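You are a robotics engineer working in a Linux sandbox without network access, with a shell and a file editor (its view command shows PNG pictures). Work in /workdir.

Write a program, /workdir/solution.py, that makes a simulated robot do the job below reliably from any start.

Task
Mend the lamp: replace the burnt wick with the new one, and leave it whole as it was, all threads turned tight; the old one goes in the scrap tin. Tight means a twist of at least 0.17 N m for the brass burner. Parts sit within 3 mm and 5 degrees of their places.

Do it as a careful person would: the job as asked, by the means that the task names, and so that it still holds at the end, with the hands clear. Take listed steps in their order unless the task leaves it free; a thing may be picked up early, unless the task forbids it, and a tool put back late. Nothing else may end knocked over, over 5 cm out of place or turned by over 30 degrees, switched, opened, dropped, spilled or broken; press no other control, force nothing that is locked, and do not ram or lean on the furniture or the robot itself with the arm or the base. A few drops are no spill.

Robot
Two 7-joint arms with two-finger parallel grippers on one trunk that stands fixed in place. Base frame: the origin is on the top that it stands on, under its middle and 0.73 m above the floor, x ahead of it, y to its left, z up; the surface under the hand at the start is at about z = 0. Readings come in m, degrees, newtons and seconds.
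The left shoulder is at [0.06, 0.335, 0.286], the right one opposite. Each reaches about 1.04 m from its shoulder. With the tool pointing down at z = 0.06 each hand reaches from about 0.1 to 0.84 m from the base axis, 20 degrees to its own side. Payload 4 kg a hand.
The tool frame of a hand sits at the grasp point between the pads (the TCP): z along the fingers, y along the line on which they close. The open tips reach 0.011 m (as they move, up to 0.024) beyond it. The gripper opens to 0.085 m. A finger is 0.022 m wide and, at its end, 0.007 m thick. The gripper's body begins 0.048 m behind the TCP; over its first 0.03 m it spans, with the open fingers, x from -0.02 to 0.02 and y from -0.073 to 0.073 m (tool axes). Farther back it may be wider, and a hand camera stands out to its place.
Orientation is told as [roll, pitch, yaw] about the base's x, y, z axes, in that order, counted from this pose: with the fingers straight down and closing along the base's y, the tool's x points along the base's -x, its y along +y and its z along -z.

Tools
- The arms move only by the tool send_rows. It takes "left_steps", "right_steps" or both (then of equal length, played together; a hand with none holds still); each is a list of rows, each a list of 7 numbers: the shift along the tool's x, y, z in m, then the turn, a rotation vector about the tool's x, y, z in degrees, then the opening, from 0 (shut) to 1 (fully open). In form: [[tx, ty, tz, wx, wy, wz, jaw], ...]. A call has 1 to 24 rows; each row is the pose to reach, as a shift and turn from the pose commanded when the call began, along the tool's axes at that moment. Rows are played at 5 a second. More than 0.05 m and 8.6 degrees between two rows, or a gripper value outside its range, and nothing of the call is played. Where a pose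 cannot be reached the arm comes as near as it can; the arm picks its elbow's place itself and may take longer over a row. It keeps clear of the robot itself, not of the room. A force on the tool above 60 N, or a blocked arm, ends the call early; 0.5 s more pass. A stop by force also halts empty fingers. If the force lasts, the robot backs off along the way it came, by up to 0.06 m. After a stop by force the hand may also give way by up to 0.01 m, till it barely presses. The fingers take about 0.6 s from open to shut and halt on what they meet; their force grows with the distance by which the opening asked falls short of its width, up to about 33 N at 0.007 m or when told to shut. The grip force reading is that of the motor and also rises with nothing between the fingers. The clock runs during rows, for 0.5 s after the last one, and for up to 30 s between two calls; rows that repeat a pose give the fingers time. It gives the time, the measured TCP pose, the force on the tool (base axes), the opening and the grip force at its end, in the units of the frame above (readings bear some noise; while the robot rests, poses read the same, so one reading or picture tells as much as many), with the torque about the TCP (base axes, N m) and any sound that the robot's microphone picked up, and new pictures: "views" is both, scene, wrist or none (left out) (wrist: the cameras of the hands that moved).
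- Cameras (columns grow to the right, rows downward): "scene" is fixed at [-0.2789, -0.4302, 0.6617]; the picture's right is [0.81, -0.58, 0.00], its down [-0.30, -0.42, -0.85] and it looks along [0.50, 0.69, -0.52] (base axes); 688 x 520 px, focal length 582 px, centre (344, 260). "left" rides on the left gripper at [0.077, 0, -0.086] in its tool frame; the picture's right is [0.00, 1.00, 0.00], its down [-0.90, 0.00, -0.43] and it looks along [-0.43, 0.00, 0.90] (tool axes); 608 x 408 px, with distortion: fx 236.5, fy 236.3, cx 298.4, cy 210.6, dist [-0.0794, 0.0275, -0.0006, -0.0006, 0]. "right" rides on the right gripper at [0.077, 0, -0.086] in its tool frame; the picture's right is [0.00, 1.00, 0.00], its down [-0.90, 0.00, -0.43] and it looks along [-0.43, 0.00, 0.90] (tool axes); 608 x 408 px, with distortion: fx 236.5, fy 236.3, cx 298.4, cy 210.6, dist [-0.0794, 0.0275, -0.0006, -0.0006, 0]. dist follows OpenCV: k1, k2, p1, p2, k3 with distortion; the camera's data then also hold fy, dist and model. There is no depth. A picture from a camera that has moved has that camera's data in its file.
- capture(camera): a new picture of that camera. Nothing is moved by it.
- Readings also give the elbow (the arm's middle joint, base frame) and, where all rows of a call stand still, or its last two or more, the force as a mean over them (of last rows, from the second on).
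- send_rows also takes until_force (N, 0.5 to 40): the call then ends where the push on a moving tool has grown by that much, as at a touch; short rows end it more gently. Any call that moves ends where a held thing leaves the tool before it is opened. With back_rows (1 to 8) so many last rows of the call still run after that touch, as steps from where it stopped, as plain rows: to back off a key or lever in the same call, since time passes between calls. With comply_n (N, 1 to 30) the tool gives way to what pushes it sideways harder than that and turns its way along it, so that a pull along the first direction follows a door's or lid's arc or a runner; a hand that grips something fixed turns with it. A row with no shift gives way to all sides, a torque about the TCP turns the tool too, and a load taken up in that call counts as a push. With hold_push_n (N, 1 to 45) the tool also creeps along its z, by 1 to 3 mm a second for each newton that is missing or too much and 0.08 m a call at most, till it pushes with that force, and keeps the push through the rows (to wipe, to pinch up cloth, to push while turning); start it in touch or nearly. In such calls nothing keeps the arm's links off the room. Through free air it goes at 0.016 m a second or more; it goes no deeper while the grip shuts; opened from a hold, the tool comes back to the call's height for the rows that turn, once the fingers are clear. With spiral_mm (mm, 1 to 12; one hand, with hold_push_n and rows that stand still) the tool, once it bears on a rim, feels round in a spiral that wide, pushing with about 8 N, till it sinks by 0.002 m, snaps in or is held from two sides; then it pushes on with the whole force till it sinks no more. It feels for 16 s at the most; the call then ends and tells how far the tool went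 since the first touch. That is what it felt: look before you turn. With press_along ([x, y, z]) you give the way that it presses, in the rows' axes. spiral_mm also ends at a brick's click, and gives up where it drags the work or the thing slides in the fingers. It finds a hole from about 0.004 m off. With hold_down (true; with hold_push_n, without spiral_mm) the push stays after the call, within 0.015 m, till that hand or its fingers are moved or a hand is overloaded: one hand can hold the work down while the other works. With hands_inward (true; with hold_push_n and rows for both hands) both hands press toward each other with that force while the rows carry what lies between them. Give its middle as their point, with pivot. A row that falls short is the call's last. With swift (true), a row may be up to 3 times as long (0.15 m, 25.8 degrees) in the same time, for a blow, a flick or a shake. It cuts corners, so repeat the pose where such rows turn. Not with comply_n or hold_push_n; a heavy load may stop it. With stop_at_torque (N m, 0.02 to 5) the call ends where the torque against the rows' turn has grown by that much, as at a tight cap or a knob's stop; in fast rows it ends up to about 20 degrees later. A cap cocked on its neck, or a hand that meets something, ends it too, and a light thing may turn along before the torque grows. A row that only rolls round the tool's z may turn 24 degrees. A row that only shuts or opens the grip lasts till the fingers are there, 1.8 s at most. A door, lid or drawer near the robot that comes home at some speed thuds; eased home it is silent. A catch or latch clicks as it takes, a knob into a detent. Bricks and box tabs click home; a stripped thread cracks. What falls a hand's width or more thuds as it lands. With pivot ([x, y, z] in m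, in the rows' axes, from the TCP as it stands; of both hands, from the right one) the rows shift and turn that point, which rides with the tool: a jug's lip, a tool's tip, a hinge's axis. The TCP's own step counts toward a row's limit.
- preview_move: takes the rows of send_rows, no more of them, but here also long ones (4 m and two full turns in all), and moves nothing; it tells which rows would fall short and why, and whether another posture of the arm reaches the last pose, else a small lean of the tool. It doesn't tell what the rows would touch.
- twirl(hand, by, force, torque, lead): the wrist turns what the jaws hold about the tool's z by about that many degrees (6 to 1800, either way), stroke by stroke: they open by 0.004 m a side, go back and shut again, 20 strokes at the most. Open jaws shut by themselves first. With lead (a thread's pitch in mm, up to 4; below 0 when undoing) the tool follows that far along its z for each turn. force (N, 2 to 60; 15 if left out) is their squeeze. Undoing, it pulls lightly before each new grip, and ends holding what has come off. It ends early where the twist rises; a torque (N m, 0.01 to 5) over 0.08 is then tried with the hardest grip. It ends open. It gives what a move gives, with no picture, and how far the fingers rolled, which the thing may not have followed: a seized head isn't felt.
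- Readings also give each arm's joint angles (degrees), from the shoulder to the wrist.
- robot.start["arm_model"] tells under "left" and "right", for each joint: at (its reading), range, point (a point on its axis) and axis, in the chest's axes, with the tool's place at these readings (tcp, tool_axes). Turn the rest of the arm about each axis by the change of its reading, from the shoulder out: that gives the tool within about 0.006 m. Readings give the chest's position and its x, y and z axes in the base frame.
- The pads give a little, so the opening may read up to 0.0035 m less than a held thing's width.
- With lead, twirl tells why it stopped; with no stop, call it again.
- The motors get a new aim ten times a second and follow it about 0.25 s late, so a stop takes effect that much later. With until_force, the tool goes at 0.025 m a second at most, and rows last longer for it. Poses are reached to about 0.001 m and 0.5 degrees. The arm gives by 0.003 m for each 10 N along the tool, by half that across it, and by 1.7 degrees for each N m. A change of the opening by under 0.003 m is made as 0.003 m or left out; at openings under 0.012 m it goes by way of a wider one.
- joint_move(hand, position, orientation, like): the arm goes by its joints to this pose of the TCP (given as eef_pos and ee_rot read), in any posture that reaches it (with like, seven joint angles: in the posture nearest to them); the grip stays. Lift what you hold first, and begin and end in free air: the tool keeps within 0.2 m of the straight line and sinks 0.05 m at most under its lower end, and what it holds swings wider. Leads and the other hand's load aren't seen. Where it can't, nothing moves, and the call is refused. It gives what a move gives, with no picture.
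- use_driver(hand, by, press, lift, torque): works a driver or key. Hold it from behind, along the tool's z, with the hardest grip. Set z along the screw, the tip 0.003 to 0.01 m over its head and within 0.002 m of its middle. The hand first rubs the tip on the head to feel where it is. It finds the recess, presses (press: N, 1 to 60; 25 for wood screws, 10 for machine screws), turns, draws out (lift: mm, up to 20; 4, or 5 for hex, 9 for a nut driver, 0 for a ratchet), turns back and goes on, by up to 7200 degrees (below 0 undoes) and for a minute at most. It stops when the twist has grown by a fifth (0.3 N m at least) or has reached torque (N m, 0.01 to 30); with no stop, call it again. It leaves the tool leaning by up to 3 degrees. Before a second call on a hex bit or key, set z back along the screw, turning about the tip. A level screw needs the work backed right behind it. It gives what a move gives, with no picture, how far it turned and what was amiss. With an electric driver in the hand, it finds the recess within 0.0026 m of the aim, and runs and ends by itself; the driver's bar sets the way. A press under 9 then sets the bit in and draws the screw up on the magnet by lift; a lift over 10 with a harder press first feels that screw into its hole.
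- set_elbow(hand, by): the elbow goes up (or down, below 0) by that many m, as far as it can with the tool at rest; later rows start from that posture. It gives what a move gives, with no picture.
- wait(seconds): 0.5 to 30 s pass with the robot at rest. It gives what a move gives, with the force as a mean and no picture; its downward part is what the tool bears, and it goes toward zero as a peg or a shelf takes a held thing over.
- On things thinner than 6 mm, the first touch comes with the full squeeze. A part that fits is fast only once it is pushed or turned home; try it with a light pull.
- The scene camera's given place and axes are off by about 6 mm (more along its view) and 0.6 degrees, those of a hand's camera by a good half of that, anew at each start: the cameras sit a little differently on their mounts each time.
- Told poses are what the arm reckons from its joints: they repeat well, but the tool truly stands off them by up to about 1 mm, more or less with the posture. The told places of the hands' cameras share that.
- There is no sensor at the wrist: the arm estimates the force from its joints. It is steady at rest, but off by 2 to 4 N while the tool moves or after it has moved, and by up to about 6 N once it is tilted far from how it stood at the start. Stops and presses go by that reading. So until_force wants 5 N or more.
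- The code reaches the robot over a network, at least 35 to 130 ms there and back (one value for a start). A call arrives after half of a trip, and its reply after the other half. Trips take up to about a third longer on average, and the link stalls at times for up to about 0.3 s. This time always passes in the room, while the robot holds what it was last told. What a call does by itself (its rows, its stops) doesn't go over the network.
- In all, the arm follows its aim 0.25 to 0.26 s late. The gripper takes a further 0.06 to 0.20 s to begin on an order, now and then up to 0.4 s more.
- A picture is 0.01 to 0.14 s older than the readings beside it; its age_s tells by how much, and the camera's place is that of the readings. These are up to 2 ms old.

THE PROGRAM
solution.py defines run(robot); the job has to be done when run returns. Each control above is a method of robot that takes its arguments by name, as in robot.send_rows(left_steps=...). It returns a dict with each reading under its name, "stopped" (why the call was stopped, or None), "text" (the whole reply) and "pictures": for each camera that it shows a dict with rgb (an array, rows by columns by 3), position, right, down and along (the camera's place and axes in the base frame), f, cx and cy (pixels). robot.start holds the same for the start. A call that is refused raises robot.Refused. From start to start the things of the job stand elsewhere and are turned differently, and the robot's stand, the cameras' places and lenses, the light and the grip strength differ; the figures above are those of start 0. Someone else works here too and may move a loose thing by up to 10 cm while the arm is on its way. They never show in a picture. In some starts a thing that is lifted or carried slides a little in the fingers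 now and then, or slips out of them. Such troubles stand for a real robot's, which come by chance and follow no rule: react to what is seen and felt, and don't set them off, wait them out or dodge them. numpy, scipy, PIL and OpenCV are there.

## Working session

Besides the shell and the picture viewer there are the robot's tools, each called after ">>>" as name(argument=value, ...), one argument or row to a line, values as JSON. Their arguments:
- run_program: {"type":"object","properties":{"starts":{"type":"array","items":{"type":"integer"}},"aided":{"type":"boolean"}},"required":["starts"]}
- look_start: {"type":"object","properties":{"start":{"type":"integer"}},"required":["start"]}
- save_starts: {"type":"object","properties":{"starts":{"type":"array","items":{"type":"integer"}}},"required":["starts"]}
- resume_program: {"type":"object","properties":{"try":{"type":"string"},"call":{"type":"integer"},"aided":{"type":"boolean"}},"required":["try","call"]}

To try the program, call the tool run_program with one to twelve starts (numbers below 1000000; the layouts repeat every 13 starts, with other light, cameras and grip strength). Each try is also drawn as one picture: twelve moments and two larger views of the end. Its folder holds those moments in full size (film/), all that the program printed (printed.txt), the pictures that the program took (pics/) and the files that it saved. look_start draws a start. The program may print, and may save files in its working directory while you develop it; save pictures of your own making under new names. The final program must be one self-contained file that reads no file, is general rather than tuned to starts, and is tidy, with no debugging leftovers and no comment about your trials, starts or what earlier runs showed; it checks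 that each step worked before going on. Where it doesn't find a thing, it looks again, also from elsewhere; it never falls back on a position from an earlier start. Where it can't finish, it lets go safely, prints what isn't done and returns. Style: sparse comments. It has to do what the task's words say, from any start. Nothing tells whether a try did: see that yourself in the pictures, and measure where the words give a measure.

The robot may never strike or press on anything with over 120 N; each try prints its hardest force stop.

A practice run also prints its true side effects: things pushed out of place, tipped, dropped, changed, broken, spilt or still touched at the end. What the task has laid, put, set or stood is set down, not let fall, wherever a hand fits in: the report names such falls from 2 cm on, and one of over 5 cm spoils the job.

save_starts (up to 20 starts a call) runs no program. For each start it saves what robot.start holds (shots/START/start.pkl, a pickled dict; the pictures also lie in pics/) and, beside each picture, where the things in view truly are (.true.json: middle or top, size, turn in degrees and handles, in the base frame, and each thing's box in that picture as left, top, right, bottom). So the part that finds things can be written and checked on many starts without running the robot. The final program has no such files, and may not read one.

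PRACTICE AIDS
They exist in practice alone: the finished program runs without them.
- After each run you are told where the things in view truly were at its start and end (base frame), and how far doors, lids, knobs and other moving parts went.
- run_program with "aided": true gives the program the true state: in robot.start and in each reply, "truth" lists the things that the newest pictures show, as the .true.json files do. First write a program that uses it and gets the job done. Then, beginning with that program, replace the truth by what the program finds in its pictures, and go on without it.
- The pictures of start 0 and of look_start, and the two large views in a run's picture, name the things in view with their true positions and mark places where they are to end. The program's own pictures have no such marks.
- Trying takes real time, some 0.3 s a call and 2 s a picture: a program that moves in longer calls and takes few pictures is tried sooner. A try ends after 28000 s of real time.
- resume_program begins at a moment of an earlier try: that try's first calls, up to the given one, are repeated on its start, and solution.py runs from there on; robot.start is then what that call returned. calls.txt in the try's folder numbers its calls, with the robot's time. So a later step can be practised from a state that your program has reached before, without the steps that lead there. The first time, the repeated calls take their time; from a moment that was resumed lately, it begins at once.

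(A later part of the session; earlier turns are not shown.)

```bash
FOUND = {LAMP: 0.5, TIN: 0.8, NEW_WICK: 0.38, OLD_WICK: 0.38, BURNER: 0.45, CHIMNEY: 0.4}


class Scene:
    """places: the things on the table. fitted: the parts on the lamp, from the bottom up."""

    def __init__(self):
        self.ground = Ground()
        self.places = {}
        self.missing = [LAMP, TIN, NEW_WICK]
        self.fitted = [OLD_WICK, BURNER, CHIMNEY]
        self.tight, self.scrapped = True, False

    def seat(self, part):
        rise = THREAD_RISE if part is BURNER and not self.tight else 0.0
        return Body(part, self.places[LAMP].point(part.seat + rise), self.places[LAMP].axis)

    def body(self, part):
        return self.seat(part) if part in self.fitted else self.places[part]

    def lose(self, thing):
        if thing not in self.missing:
            self.missing.append(thing)

    def posts(self, without=None):
        posts = []
        for thing, body in self.places.items():
            if thing is LAMP:
                on = [part for part in self.fitted if part is not without]
                radius, top = max([0.008] + [p.radius for p in on]), max([LAMP.height] + [p.seat + p.height for p in on])
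                posts += [(*body.foot[:2], *size) for size in ((0.064, 0.015), (0.056, 0.09), (0.045, 0.112), (radius, top))]
            elif thing is not without and body.stands:
                posts.append((*body.foot[:2], thing.radius, body.top[2]))
            elif thing is not without:
                posts += [(*body.point(h)[:2], thing.radius, 2 * thing.radius) for h in np.linspace(0, thing.height, 5)]
        return posts

    def take_in(self, views):
        for view in views:
            self.ground.add(view)
        self.identify(views)
        self.ground.settle(self.posts())

    def identify(self, views, near=False):
        """Looks for the missing things in these pictures."""
        for thing in list(self.missing):
            old = self.places.get(thing)
            avoid = [(body.middle, 0.045 if other is TIN else other.radius + 0.008)
                     for other, body in self.places.items() if other not in self.missing]
            postures = (False,) if thing in (LAMP, TIN) or near else (False, True)
            score, body = max((find(views, self.ground, thing, avoid, old.foot if near else None, lying) for lying in postures),
                              key=lambda found: found[0])
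            if score > FOUND[thing]:
                self.places[thing] = body
                self.missing.remove(thing)

    def notice(self, view):
        """Follows up things whose places show bare table."""
        for thing, body in self.places.items():
            if likeness(view, round_spots(thing, body.axis), body.middle[None])[1][0] > 0.6:
                self.lose(thing)
        if self.missing:
            names = ", ".join(thing.name for thing in self.missing)
            self.identify([view], near=True)
            raise Trouble(f"not where it was: {names}")

    def measure(self, views, thing, others=(), calibrate=False):
        """Measures a thing on the table afresh, where it was or nearby."""
        old = self.places[thing]
        for again in (False, True):
            body = self.places[thing]
            if thing is not TIN:
                shape = stacked(self.fitted) if thing is LAMP else thing
                freedoms = STANDING if body.stands else LYING
                start = replace(body, shape=shape, axis=Z, foot=at_height(body.top, 0)) if body.stands else body
                body, support = fit(views, start, freedoms, others, calibrate=calibrate)
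                if support > SUPPORT:
                    self.places[thing] = replace(body, shape=thing)
                    break
            if not again:
                self.lose(thing)
                self.identify(views[-1:], near=True)
            if thing in self.missing or again and thing is not TIN:
                self.lose(thing)
                raise Trouble(f"the {thing.name} is not to be seen")
        if apart(self.places[thing].middle, old.middle) > 0.015:
            raise Trouble(f"the {thing.name} has moved")

    def shows_on_lamp(self, view, part):
        others = [self.seat(other) for other in self.fitted if other is not part]
        freedoms = (shift(X, 0.001), shift(Y, 0.001), shift(Z, 0.001), swing(X, 0.02), swing(Y, 0.02))
        body, support = fit([view], self.seat(part), freedoms, others, reaches=(4, 3, 2, 2))
        return support > SUPPORT and np.linalg.norm(body.foot - self.seat(part).foot) < 0.003 and body.axis[2] > np.cos(0.07)

    def shows_in_tin(self, view):
        """Whether the old wick's black end is seen against the tin's floor."""
        floor = self.places[TIN].foot + grid((-0.03, -0.03, 0.01), (0.03, 0.03, 0.045), 0.005)
        uv = view.project(floor)
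        return np.mean(view.shows(uv) * sample(view.colours["dark"], uv)) > 0.02

    def free_spots(self, part, source):
        """Some places on the table to set the part, each with what speaks against it."""
        points = grid((0.0, -0.42, 0.0), (0.4, 0.42, 0.0), 0.015).reshape(-1, 3)
        free = np.minimum(self.ground.free_radius(points), self.ground.distance(points + 0.12 * Z))
        for x, y, radius, _ in self.posts(without=part):
            free = np.minimum(free, apart(points, np.array([x, y, 0])) - radius)
        against = 15 * np.maximum(0.11 - free, 0) + 0.5 * apart(points, source)
        against[free < part.radius + 0.025] = np.inf
        spots = []
        while len(spots) < 6 and np.isfinite(against.min()):
            best = np.argmin(against)
            spots.append((Body(part, points[best], Z), against[best]))
            against[apart(points, points[best]) < 0.06] = np.inf
        return spots


EOF
cat > src/h_job.py <<'EOF'
# ---------------------------------------------------------------- the job

LOOKOUTS = ((((0.22, 0.16, 0.42), 0), ((0.19, 0.14, 0.42), 90), ((0.28, 0.10, 0.42), 150)),
            (((0.33, 0.03, 0.37), 40), ((0.17, -0.08, 0.37), -120), ((0.30, 0.28, 0.37), 110)))
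PECKS = [radius * np.array([np.cos(angle), np.sin(angle), 0]) for radius, count in ((0, 1), (0.0007, 6), (0.0014, 10))
         for angle in np.arange(count) * 2 * np.pi / count]
COST_LIMIT, TIGHT = 0.9, 0.25


class Job:
    def __init__(self, robot):
        readings = dict(robot.start)
        self.hands = [Hand(robot, side, readings) for side in SIDES]
        self.first_views = [hand.view(readings["pictures"][hand.side]) for hand in self.hands
                            if hand.side in readings["pictures"]]
        self.scene = Scene()
        self.hand = None
        self.held = None
        self.regrip = False

    # ---- the course of the job

    def left_to_do(self):
        scene, tasks = self.scene, []
        if not scene.scrapped:
            tasks.append("old wick into the tin")
        tasks += [f"{part.name} onto the lamp" for part in MENDED if part not in scene.fitted or OLD_WICK in scene.fitted]
        return tasks if scene.tight and BURNER in scene.fitted else [*tasks, "burner tight"]

    def next_carry(self):
        fitted = self.scene.fitted
        if OLD_WICK in fitted:
            part = self.held.shape if self.held else fitted[-1]
            return part, TIN if part is OLD_WICK else None
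        if self.held:
            part = self.held.shape
        else:
            part = OLD_WICK if not self.scene.scrapped else MENDED[len(fitted)]
        if part is OLD_WICK:
            return part, TIN
        return part, LAMP if self.scene.scrapped and part is MENDED[len(fitted)] else None

    def step(self):
        scene = self.scene
        if scene.missing and not self.held:
            self.survey()
        elif scene.fitted == [NEW_WICK, BURNER] and not scene.tight:
            self.tighten()
        else:
            part, goal = self.next_carry()
            if not self.held:
                if goal is LAMP and not scene.body(part).stands:
                    self.regrip = True
                self.pick(part, None if self.regrip else goal)
            self.place(None if self.regrip or scene.missing else goal)

    def work(self):
        self.draw_in()
        for _ in range(40):
            if not self.left_to_do():
                return
            try:
                self.step()
            except Trouble as trouble:
                print(f"Trying again: {trouble}")
                self.recover()
        raise GiveUp("too many attempts")

    def recover(self):
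        hand = self.hand
        if self.held:
            hand.grip(0)
            if abs(hand.gap - self.held.shape.width) < 0.006:
                return
            self.scene.lose(self.held.shape)
            self.held, self.regrip = None, False
        if hand:
            hand.grip(max(hand.gap + 0.015, 0.04))
            self.rise()

    def finish(self):
        """Sets down what is still held and takes the hands away."""
        if self.held:
            try:
                self.place(None)
            except (Trouble, GiveUp):
                while self.hand.position[2] > 0.02 and not self.hand.press(-0.05 * Z):
                    pass
                self.held = None
                self.recover()
        self.take_turn(None)

    # ---- getting about

    def room(self, hand, without=None):
        other, = (other for other in self.hands if other is not hand)
        rods = [PEDESTALS[hand.side], PEDESTALS[other.side], *MAST, *other.parked_rods]
        return Room(self.scene.posts(without), rods, self.scene.ground)

    def draw_in(self):
        for hand in self.hands:
            shoulder = hand.arm.points[1]
            out = at_height(hand.position - shoulder, 0)
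            hand.glide(at_height(shoulder + 0.3 * unit(out), max(hand.position[2], 0.42)))
        for hand in self.hands:
            hand.swing_to(PARKED, *hand.parking)

    def rise(self):
        hand = self.hand
        if hand.position[2] < TRAVEL - 0.01:
            hand.glide(at_height(hand.position, TRAVEL))

    def take_turn(self, hand):
        """One hand works at a time; the other is parked."""
        if self.hand and self.hand is not hand:
            self.rise()
            if not self.swing(PARKED[None], *self.hand.parking):
                raise GiveUp(f"the {self.hand.side} arm cannot get out of the way")
        self.hand = hand

    def swing(self, postures, position, tool):
        """Goes by the joints to the pose, directly or by way of one in front of the robot."""
        hand, room = self.hand, self.room(self.hand)
        for direct in (True, False):
            if not direct:
                front = np.array([0.3, hand.arm.points[1][1] / 3, 0.42]), upright_tool(np.pi)
                between, _ = hand.arm.postures(front[0][None], front[1][None])
                hand.swing_to(between[np.argmin(np.abs(between[:, 2]))], *front)
            cost = swing_cost(hand.arm, room, hand.joints, postures)
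            best = np.argmin(cost + 0.05 * np.abs(postures - hand.joints).max(1))
            if cost[best] < (0.6 if direct else COST_LIMIT) and hand.swing_to(postures[best], position, tool):
                return True
        return False

    def travel(self, hand, position, tool, postures=None):
        self.take_turn(hand)
        self.rise()
        if postures is None:
            postures, _ = hand.arm.postures(position[None], tool[None])
        return len(postures) > 0 and self.swing(postures, position, tool)

    def survey(self):
        scene = self.scene
        views, self.first_views = self.first_views, []
        if LAMP not in scene.missing:
            self.look_on_lamp()
        for lookouts in LOOKOUTS:
            if not scene.missing:
                return
            for hand in sorted(self.hands, key=lambda hand: hand is not self.hand):
                side = np.sign(hand.arm.points[1][1])
                for position, yaw in lookouts:
                    if self.travel(hand, np.array(position) * (1, side, 1), upright_tool(np.radians(side * yaw))):
                        hand.grip(FULL_GAP)
                        views.append(hand.look())
            scene.take_in(views)
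        if scene.missing:
            raise GiveUp("cannot find the " + " or the ".join(thing.name for thing in scene.missing))

    def look_on_lamp(self):
        """A part that has slipped may have dropped onto its seat."""
        scene = self.scene
        worn = [OLD_WICK, BURNER, CHIMNEY] if OLD_WICK in scene.fitted or OLD_WICK in scene.missing else MENDED
        for part in worn[len(scene.fitted):][:1]:
            if part in scene.missing:
                self.hover_over(part, scene.seat(part), None, look_only=True)
                view = self.hand.look()
                scene.measure([view], LAMP)
                if scene.shows_on_lamp(view, part):
                    scene.missing.remove(part)
                    scene.places.pop(part, None)
                    scene.fitted.append(part)

    # ---- planning

    def ends(self, body, goal):
        """Where the part may go, each with what speaks against it."""
        part = body.shape
        if goal is LAMP:
            return [(self.scene.seat(part), 0.0)]
        if goal is TIN:
            middle = at_height(self.scene.places[TIN].foot, TIN_FLOOR + (part.height / 2 if body.stands else part.radius))
            axis = Z if body.stands else body.axis
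            return [(Body(part, middle - part.height / 2 * axis, axis), 0.0)]
        return self.scene.free_spots(part, body.middle)

    def routes(self, hand, body, q, tcps, tools, goal):
        """Carries from these grips: the grip's index, stops, tool axes and cost of each (inf where it cannot be done)."""
        ends = self.ends(body, goal)
        if not ends:
            raise GiveUp("no free place on the table")
        from_lamp = apart(body.foot, self.scene.places[LAMP].foot) < 0.09 and body.foot[2] > 0.1
        grip, end, stops, axes, against = carries(body, tcps, tools, [e for e, _ in ends], from_lamp, goal is LAMP)
        against += np.array([cost for _, cost in ends])[end]
        room, part = self.room(hand, without=body.shape), body.shape
        foot = ((body.foot - tcps)[:, None] @ tools)[grip, 0]
        lift, q = route_cost(hand.arm, room, q[grip], stops[:, :2], axes[:, :2], part.width)
        cost, q = route_cost(hand.arm, room, q, stops[:, 1:7], axes[:, 1:7], part.width, (foot, part.radius))
        put, _ = route_cost(hand.arm, room, q, stops[:, 6:], axes[:, 6:], part.width + 0.02)
        worst = np.max([lift, cost, put], 0)
        return grip, stops, axes, np.where(worst < COST_LIMIT, lift / 2 + cost + put + against, np.inf)

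    def ways_to_hold(self, part, body, goal, pitches, carry):
        """(cost, hand, joints high above, stops, tool) of the best ways to take the part, the best first."""
        ways = []
        tools, tcps, against = grips(part, body, pitches)
        stops = approach(body, tcps, tools)
        for hand in self.hands:
            high, index = hand.arm.postures(stops[:, 0], tools)
            if not len(high):
                continue
            axes = np.repeat(tools[index][:, None], 3, 1)
            worst, low = route_cost(hand.arm, self.room(hand, without=part), high, stops[index], axes, part.width + 0.03)
            cost = worst + against[index] + 0.1 * np.abs(high[:, 2]) + 0.05 * np.abs(high[:, 6]) + 0.2 * (hand is not self.hand)
            order = [k for k in np.argsort(cost) if worst[k] < COST_LIMIT]
            _, firsts = np.unique(index[order], return_index=True)
            keep = np.array(order, int)[np.sort(firsts)][:40 if goal else 8]
            if carry and len(keep):
                grip, _, _, costs = self.routes(hand, body, low[keep], tcps[index[keep]], tools[index[keep]], goal)
                cost[keep] += [costs[grip == k].min() for k in range(len(keep))]
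            ways += [(cost[k], hand, high[k], stops[index[k]], tools[index[k]]) for k in keep if np.isfinite(cost[k])]
        return sorted(ways, key=lambda way: way[0])

    # ---- taking hold

    def hover_over(self, part, body, goal, look_only=False):
        """Brings a hand just above the part, looking on the way. Gives the tool's axes for the grip."""
        scene = self.scene
        screwing = part is BURNER and part in scene.fitted
        carry = not (look_only or screwing)
        for pitches in ((0,), (0, 15, -15, 28, -28))[:1 if screwing else 2]:
            ways = self.ways_to_hold(part, body, goal, pitches, carry)
            if ways and ways[0][0] < 1.0:
                break
        if not ways and goal and carry:
            self.regrip = True
            ways = self.ways_to_hold(part, body, None, pitches, carry)
        for _, hand, q, stops, tool in ways[:6]:
            if self.travel(hand, stops[0], tool, q[None]) and hand.can_follow(stops[1:], [tool, tool]):
                break
        else:
            raise GiveUp(f"no hand reaches the {part.name}")
        hand.grip(part.width + 0.03)
        view = hand.look()
        if not look_only:
            scene.notice(view)
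            scene.take_in([view])
        hand.move(stops[1], tool)
        return tool

    def calibrate(self, thing):
        """Turns the hand about its axis to learn where its camera sits."""
        hand = self.hand
        position, tool, views = hand.position, hand.tool, [hand.look()]
        turned = tool @ turn(np.outer(np.radians([65, -65, 100, -100, 35, -35]), Z))
        cost, _ = route_cost(hand.arm, self.room(hand, without=thing), np.tile(hand.joints, (6, 1)),
                             np.tile(position, (6, 2, 1)), np.stack([tool + 0 * turned, turned], 1), hand.gap)
        self.scene.measure(views, thing)
        for axes in turned[cost < 0.6][:2]:
            if hand.can_follow([position], [axes]):
                hand.move(position, axes)
                views.append(hand.look())
                hand.move(position, tool)
        if len(views) > 1:
            self.scene.measure(views, thing, calibrate=True)

    def grasp(self, part, goal):
        scene = self.scene
        thing = LAMP if part in scene.fitted else part
        tool = self.hover_over(part, scene.body(part), goal)
        hand = self.hand
        if hand.mount.checks < 2 and scene.body(part).stands:
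            self.calibrate(thing)
        for _ in range(3):
            scene.measure([hand.look()], thing)
            body = scene.body(part)
            tools, tcps, _ = grips(part, body, (0,))
            if body.stands:
                tcp = tcps[0]
            else:
                best = np.argmin(np.linalg.norm(rotation_between(tool, tools), axis=1))
                tool, tcp = tools[best], tcps[best]
            hover = approach(body, tcp[None], tool[None])[0, 1]
            far = np.linalg.norm(hover - hand.position) > 0.005
            hand.move(hover, tool)
            if not far:
                break
        if not hand.ease(tcp, tool, force=7):
            raise Trouble(f"the fingers did not get round the {part.name}")
        scene.measure([hand.look()], thing)
        if np.linalg.norm(scene.body(part).middle - body.middle) > 0.003:
            raise Trouble(f"the {part.name} is not between the fingers")
        before = hand.position
        hand.grip(0)
        if abs(hand.gap - part.width) > 0.002:
            raise Trouble(f"a bad grip on the {part.name}")
        return Body(part, (body.foot - before) @ tool, (Z if body.stands else body.axis) @ tool)

    def pick(self, part, goal):
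        scene = self.scene
        held = self.grasp(part, goal)
        hand = self.hand
        if part in scene.fitted:
            if part is BURNER:
                held = self.unscrew()
            self.held = held
            scene.fitted.remove(part)
            start = hand.position
            if hand.press(0.02 * Z):
                hand.press(at_height(np.zeros(3), start[2] - hand.position[2]))
                scene.fitted.append(part)
                self.held = None
                raise Trouble(f"the {part.name} does not come off")
        else:
            self.held = held
            del scene.places[part]

    def unscrew(self):
        hand, self.scene.tight = self.hand, False
        for _ in range(3):
            stopped = hand.call("twirl", hand=hand.side, by=-1800, force=20, lead=-THREAD_LEAD)
            if "come off" in stopped:
                hand.grip(0)
                return Body(BURNER, BURNER.hold * Z, -Z)
        raise Trouble(f"the burner does not unscrew: {stopped}")

    def tighten(self):
        self.grasp(BURNER, None)
        hand = self.hand
        print(hand.call("twirl", hand=hand.side, by=1440, force=20, torque=TIGHT, lead=THREAD_LEAD))
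        print(hand.readings["text"])
        self.scene.tight = True
        hand.grip(FULL_GAP)
        self.rise()

    # ---- carrying and letting go

    def held_body(self, view=None):
        """Where the held part is; with a picture, after measuring how it sits in the fingers."""
        hand, held = self.hand, self.held
        position, tool = hand.position, hand.tool
        body = Body(held.shape, position + tool @ held.foot, tool @ held.axis)
        if view is None:
            return body
        across, closing = np.cross(tool[:, 1], body.axis), tool[:, 1]
        (body, support), (slid, slid_support) = (
            fit([view], body, (shift(across, 0.001 * k), shift(body.axis, 0.0003 * k), swing(closing, 0.004 * k),
                               shift(closing, 0.0003), swing(across, 0.003)), reaches=reaches)
            for k, reaches in ((1, (4, 3, 2, 2)), (20, (16, 12, 8, 6, 4, 3, 2, 2))))
        if slid_support > max(support + 0.12, SUPPORT):
            body = slid
            self.held = Body(held.shape, (body.foot - position) @ tool, body.axis @ tool)
        return body

    def place(self, goal):
        hand, scene = self.hand, self.scene
        body = self.held_body()
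        part = body.shape
        _, stops, axes, cost = self.routes(hand, body, hand.joints[None], hand.position[None], hand.tool[None], goal)
        for best in np.argsort(cost)[:8]:
            if np.isfinite(cost[best]) and hand.can_follow(stops[best, 1:], axes[best, 1:]):
                break
        else:
            if goal is None:
                raise GiveUp(f"nowhere to take the {part.name}")
            self.regrip = True
            raise Trouble(f"no way to the {goal.name}")
        stops, axes = stops[best], axes[best]
        hand.move(stops[1], axes[1], 0.02)
        view = hand.look()
        sunk = max(self.held_body().foot[2] - self.held_body(view).foot[2], 0) * Z
        if goal:
            scene.notice(view)
        for position, tool in zip(stops[2:6], axes[2:6]):
            hand.move(position + sunk, tool, 0.02)
        if goal is LAMP:
            self.fit_on(part)
        else:
            self.set_down(part, goal)
        self.regrip = False

    def right_held(self):
        """Measures the held part and turns it upright. Gives the picture and the part."""
        hand = self.hand
        for _ in range(3):
            view = hand.look()
            body = self.held_body(view)
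            if not body.stands or body.axis[2] > np.cos(0.012):
                break
            hand.move(hand.position, righting(body.axis) @ hand.tool)
        return view, body

    def set_down(self, part, goal):
        hand, scene = self.hand, self.scene
        view, body = self.right_held()
        target = at_height(body.middle, 0)
        if goal is TIN:
            scene.measure([view], TIN)
            target = at_height(scene.places[TIN].foot, TIN_FLOOR)
        elif not scene.missing:
            scene.notice(view)
        target = target + (part.height / 2 if body.stands else part.radius) * Z
        tcp = hand.position + target - body.middle
        hand.move(at_height(tcp, hand.position[2]), step=0.02)
        hand.ease(tcp + 0.006 * Z, hand.tool, force=6)
        if not hand.press(-0.02 * Z) or hand.position[2] > tcp[2] + 0.008:
            hand.move(hand.position + OVER_TABLE * Z, step=0.02)
            raise Trouble(f"the {part.name} did not come to rest")
        body = self.release(0.012)
        view = hand.look()
        if goal is TIN and scene.shows_in_tin(view):
            scene.scrapped = True
        else:
            scene.places[part] = replace(body, foot=at_height(body.foot, 0), axis=Z)
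            scene.measure([view], part)

    def release(self, play):
        hand, body = self.hand, self.held_body()
        self.held = None
        hand.grip(body.shape.width + play)
        hand.move(approach(body, hand.position[None], hand.tool[None])[0, 1], step=0.02)
        return body

    def fit_on(self, part):
        """Lowers the held part onto the lamp; where it meets a rim, it lifts and tries beside."""
        hand, scene = self.hand, self.scene
        view, body = self.right_held()
        scene.measure([view], LAMP, others=[body])
        lamp, tool, start = scene.places[LAMP], hand.tool, hand.position
        lead = body.point(BURNER.seat + 0.054 - part.meets) if part is BURNER else body.foot
        aim = at_height(lamp.point(part.meets + lead[2] - body.foot[2]) + start - lead, part.meets + start[2] - body.foot[2])
        seated = aim[2] - part.meets + scene.seat(part).foot[2]
        clear = at_height(aim, start[2])
        hand.move(clear, tool, 0.02)
        if hand.ease(aim + 0.002 * Z, tool, force=6):
            for peck in PECKS:
                hand.ease(aim + peck + 0.002 * Z, tool)
                hand.press(at_height(np.zeros(3), seated - 0.008 - hand.position[2]))
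                if hand.position[2] < seated + 0.002:
                    break
                hand.press(at_height(np.zeros(3), aim[2] + 0.005 - hand.position[2]), force=12)
        if hand.position[2] > seated + 0.002:
            hand.move(at_height(hand.position, clear[2]), step=0.01)
            self.regrip = True
            raise Trouble(f"the {part.name} does not go on")
        self.release(0.02)
        scene.fitted.append(part)
        view = hand.look()
        scene.measure([view], LAMP)
        if not scene.shows_on_lamp(view, part):
            raise Trouble(f"the {part.name} is not seen on its seat")


def run(robot):
    job = Job(robot)
    try:
        job.work()
    except (GiveUp, Trouble, robot.Refused) as reason:
        print(f"Stopping: {reason}")
    try:
        job.finish()
    except (GiveUp, Trouble, robot.Refused) as reason:
        print(f"The hands could not be put away: {reason}")
    left = job.left_to_do()
    print("Not done: " + ", ".join(left) if left else "The lamp is mended.")
EOF
python3 - <<'EOF'
s=open('/workdir/src/c_view.py').read()
s=s.replace("\n\n\ndef fit(","\nLYING = (*ON_TABLE, shift(Z, 0.001), swing(X, 0.04), swing(Y, 0.04), swing(Z, 0.2))\n\n\ndef fit(")
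open('/workdir/src/c_view.py','w').write(s)
EOF
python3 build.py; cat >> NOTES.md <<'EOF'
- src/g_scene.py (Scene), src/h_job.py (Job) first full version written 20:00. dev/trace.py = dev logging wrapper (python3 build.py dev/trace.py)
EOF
cat > dev/t9.py <<'EOF'
"offline planning check over all layouts"
from vis import *
from layouts import layout
import time,sys,os
class R: pass
Z=S.Z
for i in map(int,sys.argv[1:]):
    l=layout(i); r=R(); r.start=l['start']; job=S.Job(r); sc=job.scene
    f=f'runs/013_start{i}/log.pkl'
    if os.path.exists(f): sc.take_in([logview(e,np.zeros(6)) for e in pickle.load(open(f,'rb'))])
    else: continue
    print('layout',i,{k.name:b.foot[:2].round(3).tolist() for k,b in sc.places.items()},[m.name for m in sc.missing])
    for part,goal in ((S.CHIMNEY,None),(S.BURNER,None),(S.OLD_WICK,S.TIN),(S.NEW_WICK,S.LAMP),(S.BURNER,S.LAMP),(S.CHIMNEY,S.LAMP)):
        t=time.time(); body=sc.body(part)
        for pitches in ((0,),(0,15,-15,28,-28)):
            ways=job.ways_to_hold(part,body,goal,pitches,True)
            if ways and ways[0][0]<1: break
        if not ways: print('  ',part.name,'NO WAY'); break
        c,hand,q,stops,tool=ways[0]; job.hand=hand
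        w,low=S.route_cost(hand.arm,job.room(hand,part),q[None],stops[None],np.array([[tool]*3]),part.width+.03)
        if part in sc.fitted: sc.fitted.remove(part)
        else: del sc.places[part]
        _,st,ax,cost=job.routes(hand,body,low,stops[2:],tool[None],goal); k=np.argmin(cost)
        yaw=lambda T:round(np.degrees(np.arctan2(-T[1,0],-T[0,0])))
        print(f'   {part.name:9s} {hand.side:5s} cost {c:.2f} pick {w[0]:.2f} carry {cost[k]:.2f} yaw {yaw(tool)}->{yaw(ax[k,-1])} pitch {np.degrees(np.arcsin(tool[2,0])):.0f} via {st[k,3].round(2)} end {st[k,7].round(2)} q {np.degrees(q).round(0)} {time.time()-t:.1f}s')
        if goal is None: sc.places[part]=S.Body(part,S.at_height(st[k,7],0),Z)
        elif goal is S.LAMP: sc.fitted.append(part)
EOF
(python3 dev/t9.py 2 4 5 6 > tmp/o1.txt 2>&1 &  python3 dev/t9.py 7 8 9 11 12 > tmp/o2.txt 2>&1; wait); cat tmp/o1.txt tmp/o2.txt
```

```text
layout 2 {'lamp': [0.125, 0.14], 'tin': [0.13, -0.205], 'new wick': [0.17, -0.093]} []
   chimney   right cost 0.45 pick 0.00 carry 0.25 yaw -105->-105 pitch 0 via [0.25 0.12 0.25] end [0.26 0.   0.13] q [82. 22.  0. 69. -0. 89. -7.] 3.2s
   burner    right cost 0.56 pick 0.00 carry 0.53 yaw -135->-135 pitch 0 via [ 0.16 -0.04  0.15] end [ 0.32 -0.12  0.03] q [ 82.  22.   0.  69.  -0.  89. -37.] 3.6s
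   old wick  left  cost 0.77 pick 0.22 carry 0.30 yaw 120->-155 pitch 0 via [ 0.13 -0.03  0.16] end [ 0.13 -0.2   0.04] q [ 33. -17. -24. 109.  -7.  87.   4.] 1.7s
   new wick  left  cost 0.47 pick 0.00 carry 0.43 yaw 60->-25 pitch 0 via [0.17 0.01 0.16] end [0.13 0.14 0.16] q [75. 17.  0. 76. -0. 87. 45.] 1.2s
   burner    right cost 0.53 pick 0.00 carry 0.32 yaw -135->-175 pitch 0 via [ 0.14 -0.05  0.15] end [0.13 0.14 0.14] q [39.  2. -0. 94.  0. 83.  6.] 1.7s
   chimney   right cost 0.12 pick 0.00 carry 0.12 yaw -120->-120 pitch 0 via [0.18 0.05 0.25] end [0.13 0.14 0.26] q [59. 10. -0. 86.  0. 84.  1.] 1.4s
layout 4 {'lamp': [0.155, 0.045], 'tin': [0.23, 0.3], 'new wick': [0.039, 0.221]} []
   chimney   left  cost 0.44 pick 0.00 carry 0.23 yaw 105->105 pitch 0 via [ 0.26 -0.01  0.25] end [ 0.21 -0.12  0.13] q [71. -2. -0. 98. -0. 83.  4.] 3.1s
   burner    left  cost 1.27 pick 0.00 carry 1.23 yaw 150->150 pitch 0 via [ 0.34 -0.08  0.15] end [ 0.2  -0.25  0.03] q [ 71.  -2.  -0.  98.  -0.  83. -41.] 8.3s
   old wick  right cost 0.65 pick 0.00 carry 0.30 yaw -75->60 pitch -15 via [0.19 0.17 0.16] end [0.23 0.3  0.04] q [ 82.  22.   2.  71.   6. 100.  25.] 5.2s
   new wick  right cost 0.49 pick 0.10 carry 0.12 yaw 105->105 pitch -15 via [0.09 0.15 0.16] end [0.16 0.05 0.16] q [  90.   21.    0.   73.   -4.   72. -164.] 1.3s
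   burner    left  cost 0.85 pick 0.23 carry 0.37 yaw 150->15 pitch 0 via [ 0.37 -0.1   0.15] end [0.16 0.05 0.14] q [ 77.  45.   1.  29.  -1. 106. -47.] 1.0s
   chimney   left  cost 0.18 pick 0.00 carry 0.17 yaw 120->-155 pitch 0 via [ 0.16 -0.05  0.25] end [0.16 0.05 0.26] q [ 72.  22.   0.  69.  -0.  89. -11.] 1.6s
layout 5 {'lamp': [0.175, 0.165], 'tin': [0.13, -0.1], 'new wick': [0.16, 0.053]} []
   chimney   right cost 0.44 pick 0.00 carry 0.23 yaw -105->-105 pitch 0 via [0.29 0.15 0.25] end [0.28 0.03 0.13] q [77. 27.  1. 61. -0. 92. -2.] 3.2s
   burner    right cost 0.42 pick 0.00 carry 0.41 yaw -120->-160 pitch 0 via [ 0.17 -0.01  0.15] end [ 0.32 -0.1   0.03] q [ 77.  27.   1.  61.  -0.  92. -17.] 4.1s
   old wick  left  cost 0.67 pick 0.22 carry 0.20 yaw 150->150 pitch 0 via [0.15 0.03 0.16] end [ 0.13 -0.1   0.04] q [ 18. -17. -24. 109.  -7.  87. -10.] 2.0s
   new wick  right cost 0.85 pick 0.11 carry 0.35 yaw 60->-75 pitch 0 via [0.1  0.12 0.16] end [0.18 0.17 0.16] q [ 53.  13. -28.  83.   6.  85. 158.] 0.7s
   burner    right cost 0.20 pick 0.00 carry 0.19 yaw -150->-150 pitch 0 via [ 0.16 -0.03  0.15] end [0.18 0.17 0.14] q [ 41.   4.  -0.  93.   0.  83. -11.] 1.9s
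   chimney   right cost 0.12 pick 0.00 carry 0.12 yaw -120->-120 pitch 0 via [0.22 0.08 0.25] end [0.18 0.17 0.26] q [58. 15.  0. 79. -0. 86.  2.] 1.4s
layout 6 {'lamp': [0.025, -0.15], 'tin': [0.015, 0.15], 'new wick': [0.148, -0.024]} []
   chimney   left  cost 1.05 pick 0.02 carry 0.71 yaw -135->-135 pitch 0 via [ 0.13 -0.12  0.25] end [ 0.15 -0.22  0.13] q [  94.   23.    0.   67.   -0.   90. -139.] 6.6s
   burner    left  cost 1.22 pick 0.00 carry 0.97 yaw -135->140 pitch -15 via [ 0.16 -0.08  0.15] end [0.15 0.08 0.03] q [  83.   14.   -3.   83.  -11.   74. -129.] 4.8s
   old wick  right cost 0.76 pick 0.11 carry 0.29 yaw -120->-160 pitch -15 via [0.19 0.01 0.16] end [0.02 0.15 0.04] q [ 85.  -7.  -2. 105.  -7.  95. -27.] 2.2s
   new wick  right cost 1.37 pick 0.01 carry 1.00 yaw -15->70 pitch 28 via [ 0.11 -0.07  0.16] end [ 0.03 -0.15  0.16] q [ 41.   8.  -6.  95. -24.  91. 121.] 4.5s
   burner    left  cost 1.65 pick 0.01 carry 1.07 yaw -15->70 pitch 28 via [ 0.17 -0.07  0.15] end [ 0.03 -0.15  0.14] q [ 46.  13.  -3.  89. -15. 102. 145.] 5.0s
   chimney   left  cost 0.79 pick 0.04 carry 0.66 yaw -165->60 pitch 0 via [ 0.16 -0.11  0.25] end [ 0.03 -0.15  0.26] q [ 81.  37.   1.  45.  -1.  98. -95.] 0.7s
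layout 7 {'lamp': [0.205, 0.185], 'tin': [0.135, -0.1], 'new wick': [0.017, 0.134]} []
   chimney   left  cost 0.43 pick 0.00 carry 0.23 yaw 135->135 pitch 0 via [0.28 0.12 0.25] end [0.34 0.05 0.13] q [ 44. -15.  -1. 109.  -0.  86.   1.] 3.0s
   burner    right cost 0.57 pick 0.00 carry 0.36 yaw -105->-65 pitch 0 via [0.19 0.01 0.15] end [ 0.33 -0.09  0.03] q [75. 32.  1. 53. -0. 95.  1.] 3.5s
   old wick  left  cost 0.65 pick 0.20 carry 0.21 yaw 150->150 pitch 0 via [0.17 0.04 0.16] end [ 0.14 -0.1   0.04] q [  7. -17. -25. 108.  -7.  87.  -1.] 1.8s
   new wick  right cost 0.35 pick 0.00 carry 0.12 yaw -120->-120 pitch 0 via [0.1  0.14 0.16] end [0.21 0.19 0.16] q [ 95.  21.   0.  70.  -0.  88. -35.] 0.8s
   burner    right cost 0.22 pick 0.00 carry 0.19 yaw -165->-165 pitch 0 via [ 0.18 -0.    0.15] end [0.21 0.19 0.14] q [ 41.   7.  -0.  90.   0.  84. -26.] 1.7s
   chimney   right cost 0.13 pick 0.00 carry 0.13 yaw -120->-120 pitch 0 via [0.26 0.1  0.25] end [0.21 0.19 0.26] q [53. 22.  0. 69. -0. 89.  8.] 1.4s
layout 8 {'lamp': [0.145, 0.19], 'tin': [0.135, -0.1], 'new wick': [0.089, 0.01]} []
   chimney   right cost 0.44 pick 0.00 carry 0.24 yaw -105->-105 pitch 0 via [0.18 0.08 0.25] end [0.3  0.11 0.13] q [81. 30.  1. 56. -0. 94. -5.] 2.7s
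   burner    right cost 0.39 pick 0.03 carry 0.34 yaw -120->-160 pitch 0 via [0.17 0.03 0.15] end [ 0.32 -0.03  0.03] q [ 81.  30.   1.  56.  -0.  94. -20.] 2.0s
   old wick  right cost 0.90 pick 0.01 carry 0.87 yaw -120->15 pitch 0 via [0.14 0.05 0.16] end [ 0.14 -0.1   0.04] q [ 81.  30.   1.  56.  -0.  94. -20.] 1.7s
   new wick  right cost 1.44 pick 0.89 carry 0.24 yaw 180->180 pitch -28 via [0.11 0.1  0.16] end [0.15 0.19 0.16] q [ 55.  12.  -5.  90. -23.  93. -58.] 1.1s
   burner    right cost 0.25 pick 0.00 carry 0.22 yaw -165->-125 pitch 0 via [0.16 0.   0.15] end [0.15 0.19 0.14] q [ 49.  11.   0.  84.  -0.  85. -34.] 1.9s
   chimney   right cost 0.13 pick 0.00 carry 0.13 yaw -120->-120 pitch 0 via [0.21 0.13 0.25] end [0.15 0.19 0.26] q [61. 26.  1. 63. -0. 91. -1.] 1.5s
layout 9 {'lamp': [0.15, 0.08], 'tin': [0.18, -0.18], 'new wick': [0.045, -0.168]} []
   chimney   right cost 0.44 pick 0.00 carry 0.23 yaw -105->-105 pitch 0 via [0.27 0.09 0.25] end [ 0.28 -0.03  0.13] q [77. 15.  0. 80. -0. 86. -2.] 3.6s
   burner    right cost 0.56 pick 0.00 carry 0.53 yaw -135->-135 pitch 0 via [ 0.2  -0.09  0.15] end [ 0.36 -0.15  0.03] q [ 77.  15.   0.  80.  -0.  86. -32.] 4.1s
   old wick  left  cost 0.38 pick 0.02 carry 0.16 yaw 105->105 pitch 0 via [ 0.17 -0.05  0.16] end [ 0.18 -0.18  0.04] q [ 70.  -6.  -0. 103.  -0.  84.   5.] 1.9s
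   new wick  left  cost 0.30 pick 0.00 carry 0.18 yaw -135->-135 pitch 0 via [ 0.16 -0.08  0.16] end [0.15 0.08 0.16] q [  92.   26.    0.   63.   -0.   91. -136.] 1.0s
   burner    left  cost 0.28 pick 0.00 carry 0.28 yaw 120->-15 pitch 0 via [ 0.21 -0.09  0.15] end [0.15 0.08 0.14] q [58. 37.  1. 44. -1. 99.  2.] 1.9s
   chimney   left  cost 0.16 pick 0.00 carry 0.16 yaw 120->120 pitch 0 via [0.26 0.1  0.25] end [0.15 0.08 0.26] q [58. 15.  0. 79. -0. 86.  2.] 1.6s
layout 11 {'lamp': [0.13, 0.19], 'tin': [0.135, -0.2], 'new wick': [0.21, -0.034]} []
   chimney   right cost 0.59 pick 0.01 carry 0.35 yaw -120->-120 pitch 0 via [0.24 0.07 0.25] end [ 0.34 -0.06  0.13] q [ 83.  30.   1.  56.  -0.  94. -22.] 4.0s
   burner    right cost 0.70 pick 0.00 carry 0.60 yaw 150->-170 pitch 0 via [ 0.16 -0.04  0.15] end [ 0.33 -0.19  0.03] q [  83.   30.    1.   56.   -0.   94. -112.] 2.3s
   old wick  left  cost 0.73 pick 0.12 carry 0.27 yaw 120->-155 pitch -15 via [ 0.13 -0.    0.16] end [ 0.14 -0.2   0.04] q [ 61.  -8.  -1. 106.  -1.  97.  -2.] 5.1s
   new wick  right cost 0.48 pick 0.00 carry 0.28 yaw -120->-120 pitch 0 via [0.16 0.06 0.16] end [0.13 0.19 0.16] q [63.  3. -0. 94.  0. 83. -3.] 1.9s
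   burner    right cost 0.59 pick 0.06 carry 0.52 yaw -165->-125 pitch 0 via [ 0.15 -0.06  0.15] end [0.13 0.19 0.14] q [ 26.  -1.  -0.  98.  -0.  83. -11.] 2.1s
   chimney   right cost 0.21 pick 0.00 carry 0.20 yaw -120->-120 pitch 0 via [0.23 0.05 0.25] end [0.13 0.19 0.26] q [43. 11.  0. 84. -0. 85. 17.] 1.7s
layout 12 {'lamp': [0.14, 0.03], 'tin': [0.065, -0.145], 'new wick': [0.241, -0.161]} []
   chimney   left  cost 0.44 pick 0.00 carry 0.24 yaw 105->105 pitch 0 via [0.25 0.06 0.25] end [ 0.3  -0.04  0.13] q [75. -0. -0. 97. -0. 83.  0.] 3.5s
   burner    right cost 0.46 pick 0.00 carry 0.23 yaw -135->-135 pitch 0 via [0.24 0.09 0.15] end [0.2  0.2  0.03] q [ 77.   8.  -0.  88.   0.  84. -32.] 3.8s
   old wick  left  cost 0.37 pick 0.00 carry 0.17 yaw 105->145 pitch 0 via [ 0.18 -0.09  0.16] end [ 0.07 -0.14  0.04] q [75. -0. -0. 97. -0. 83.  0.] 1.8s
   new wick  left  cost 0.18 pick 0.00 carry 0.17 yaw 105->105 pitch 0 via [ 0.11 -0.08  0.16] end [0.14 0.03 0.16] q [70. 30.  1. 57. -0. 93.  6.] 1.6s
   burner    right cost 0.38 pick 0.00 carry 0.18 yaw -105->-145 pitch 0 via [0.08 0.13 0.15] end [0.14 0.03 0.14] q [76. 33.  1. 51. -0. 96. -0.] 1.0s
   chimney   right cost 0.14 pick 0.00 carry 0.12 yaw -105->-105 pitch 0 via [ 0.21 -0.03  0.25] end [0.14 0.03 0.26] q [49.  8. -0. 88.  0. 84. 25.] 1.5s
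```

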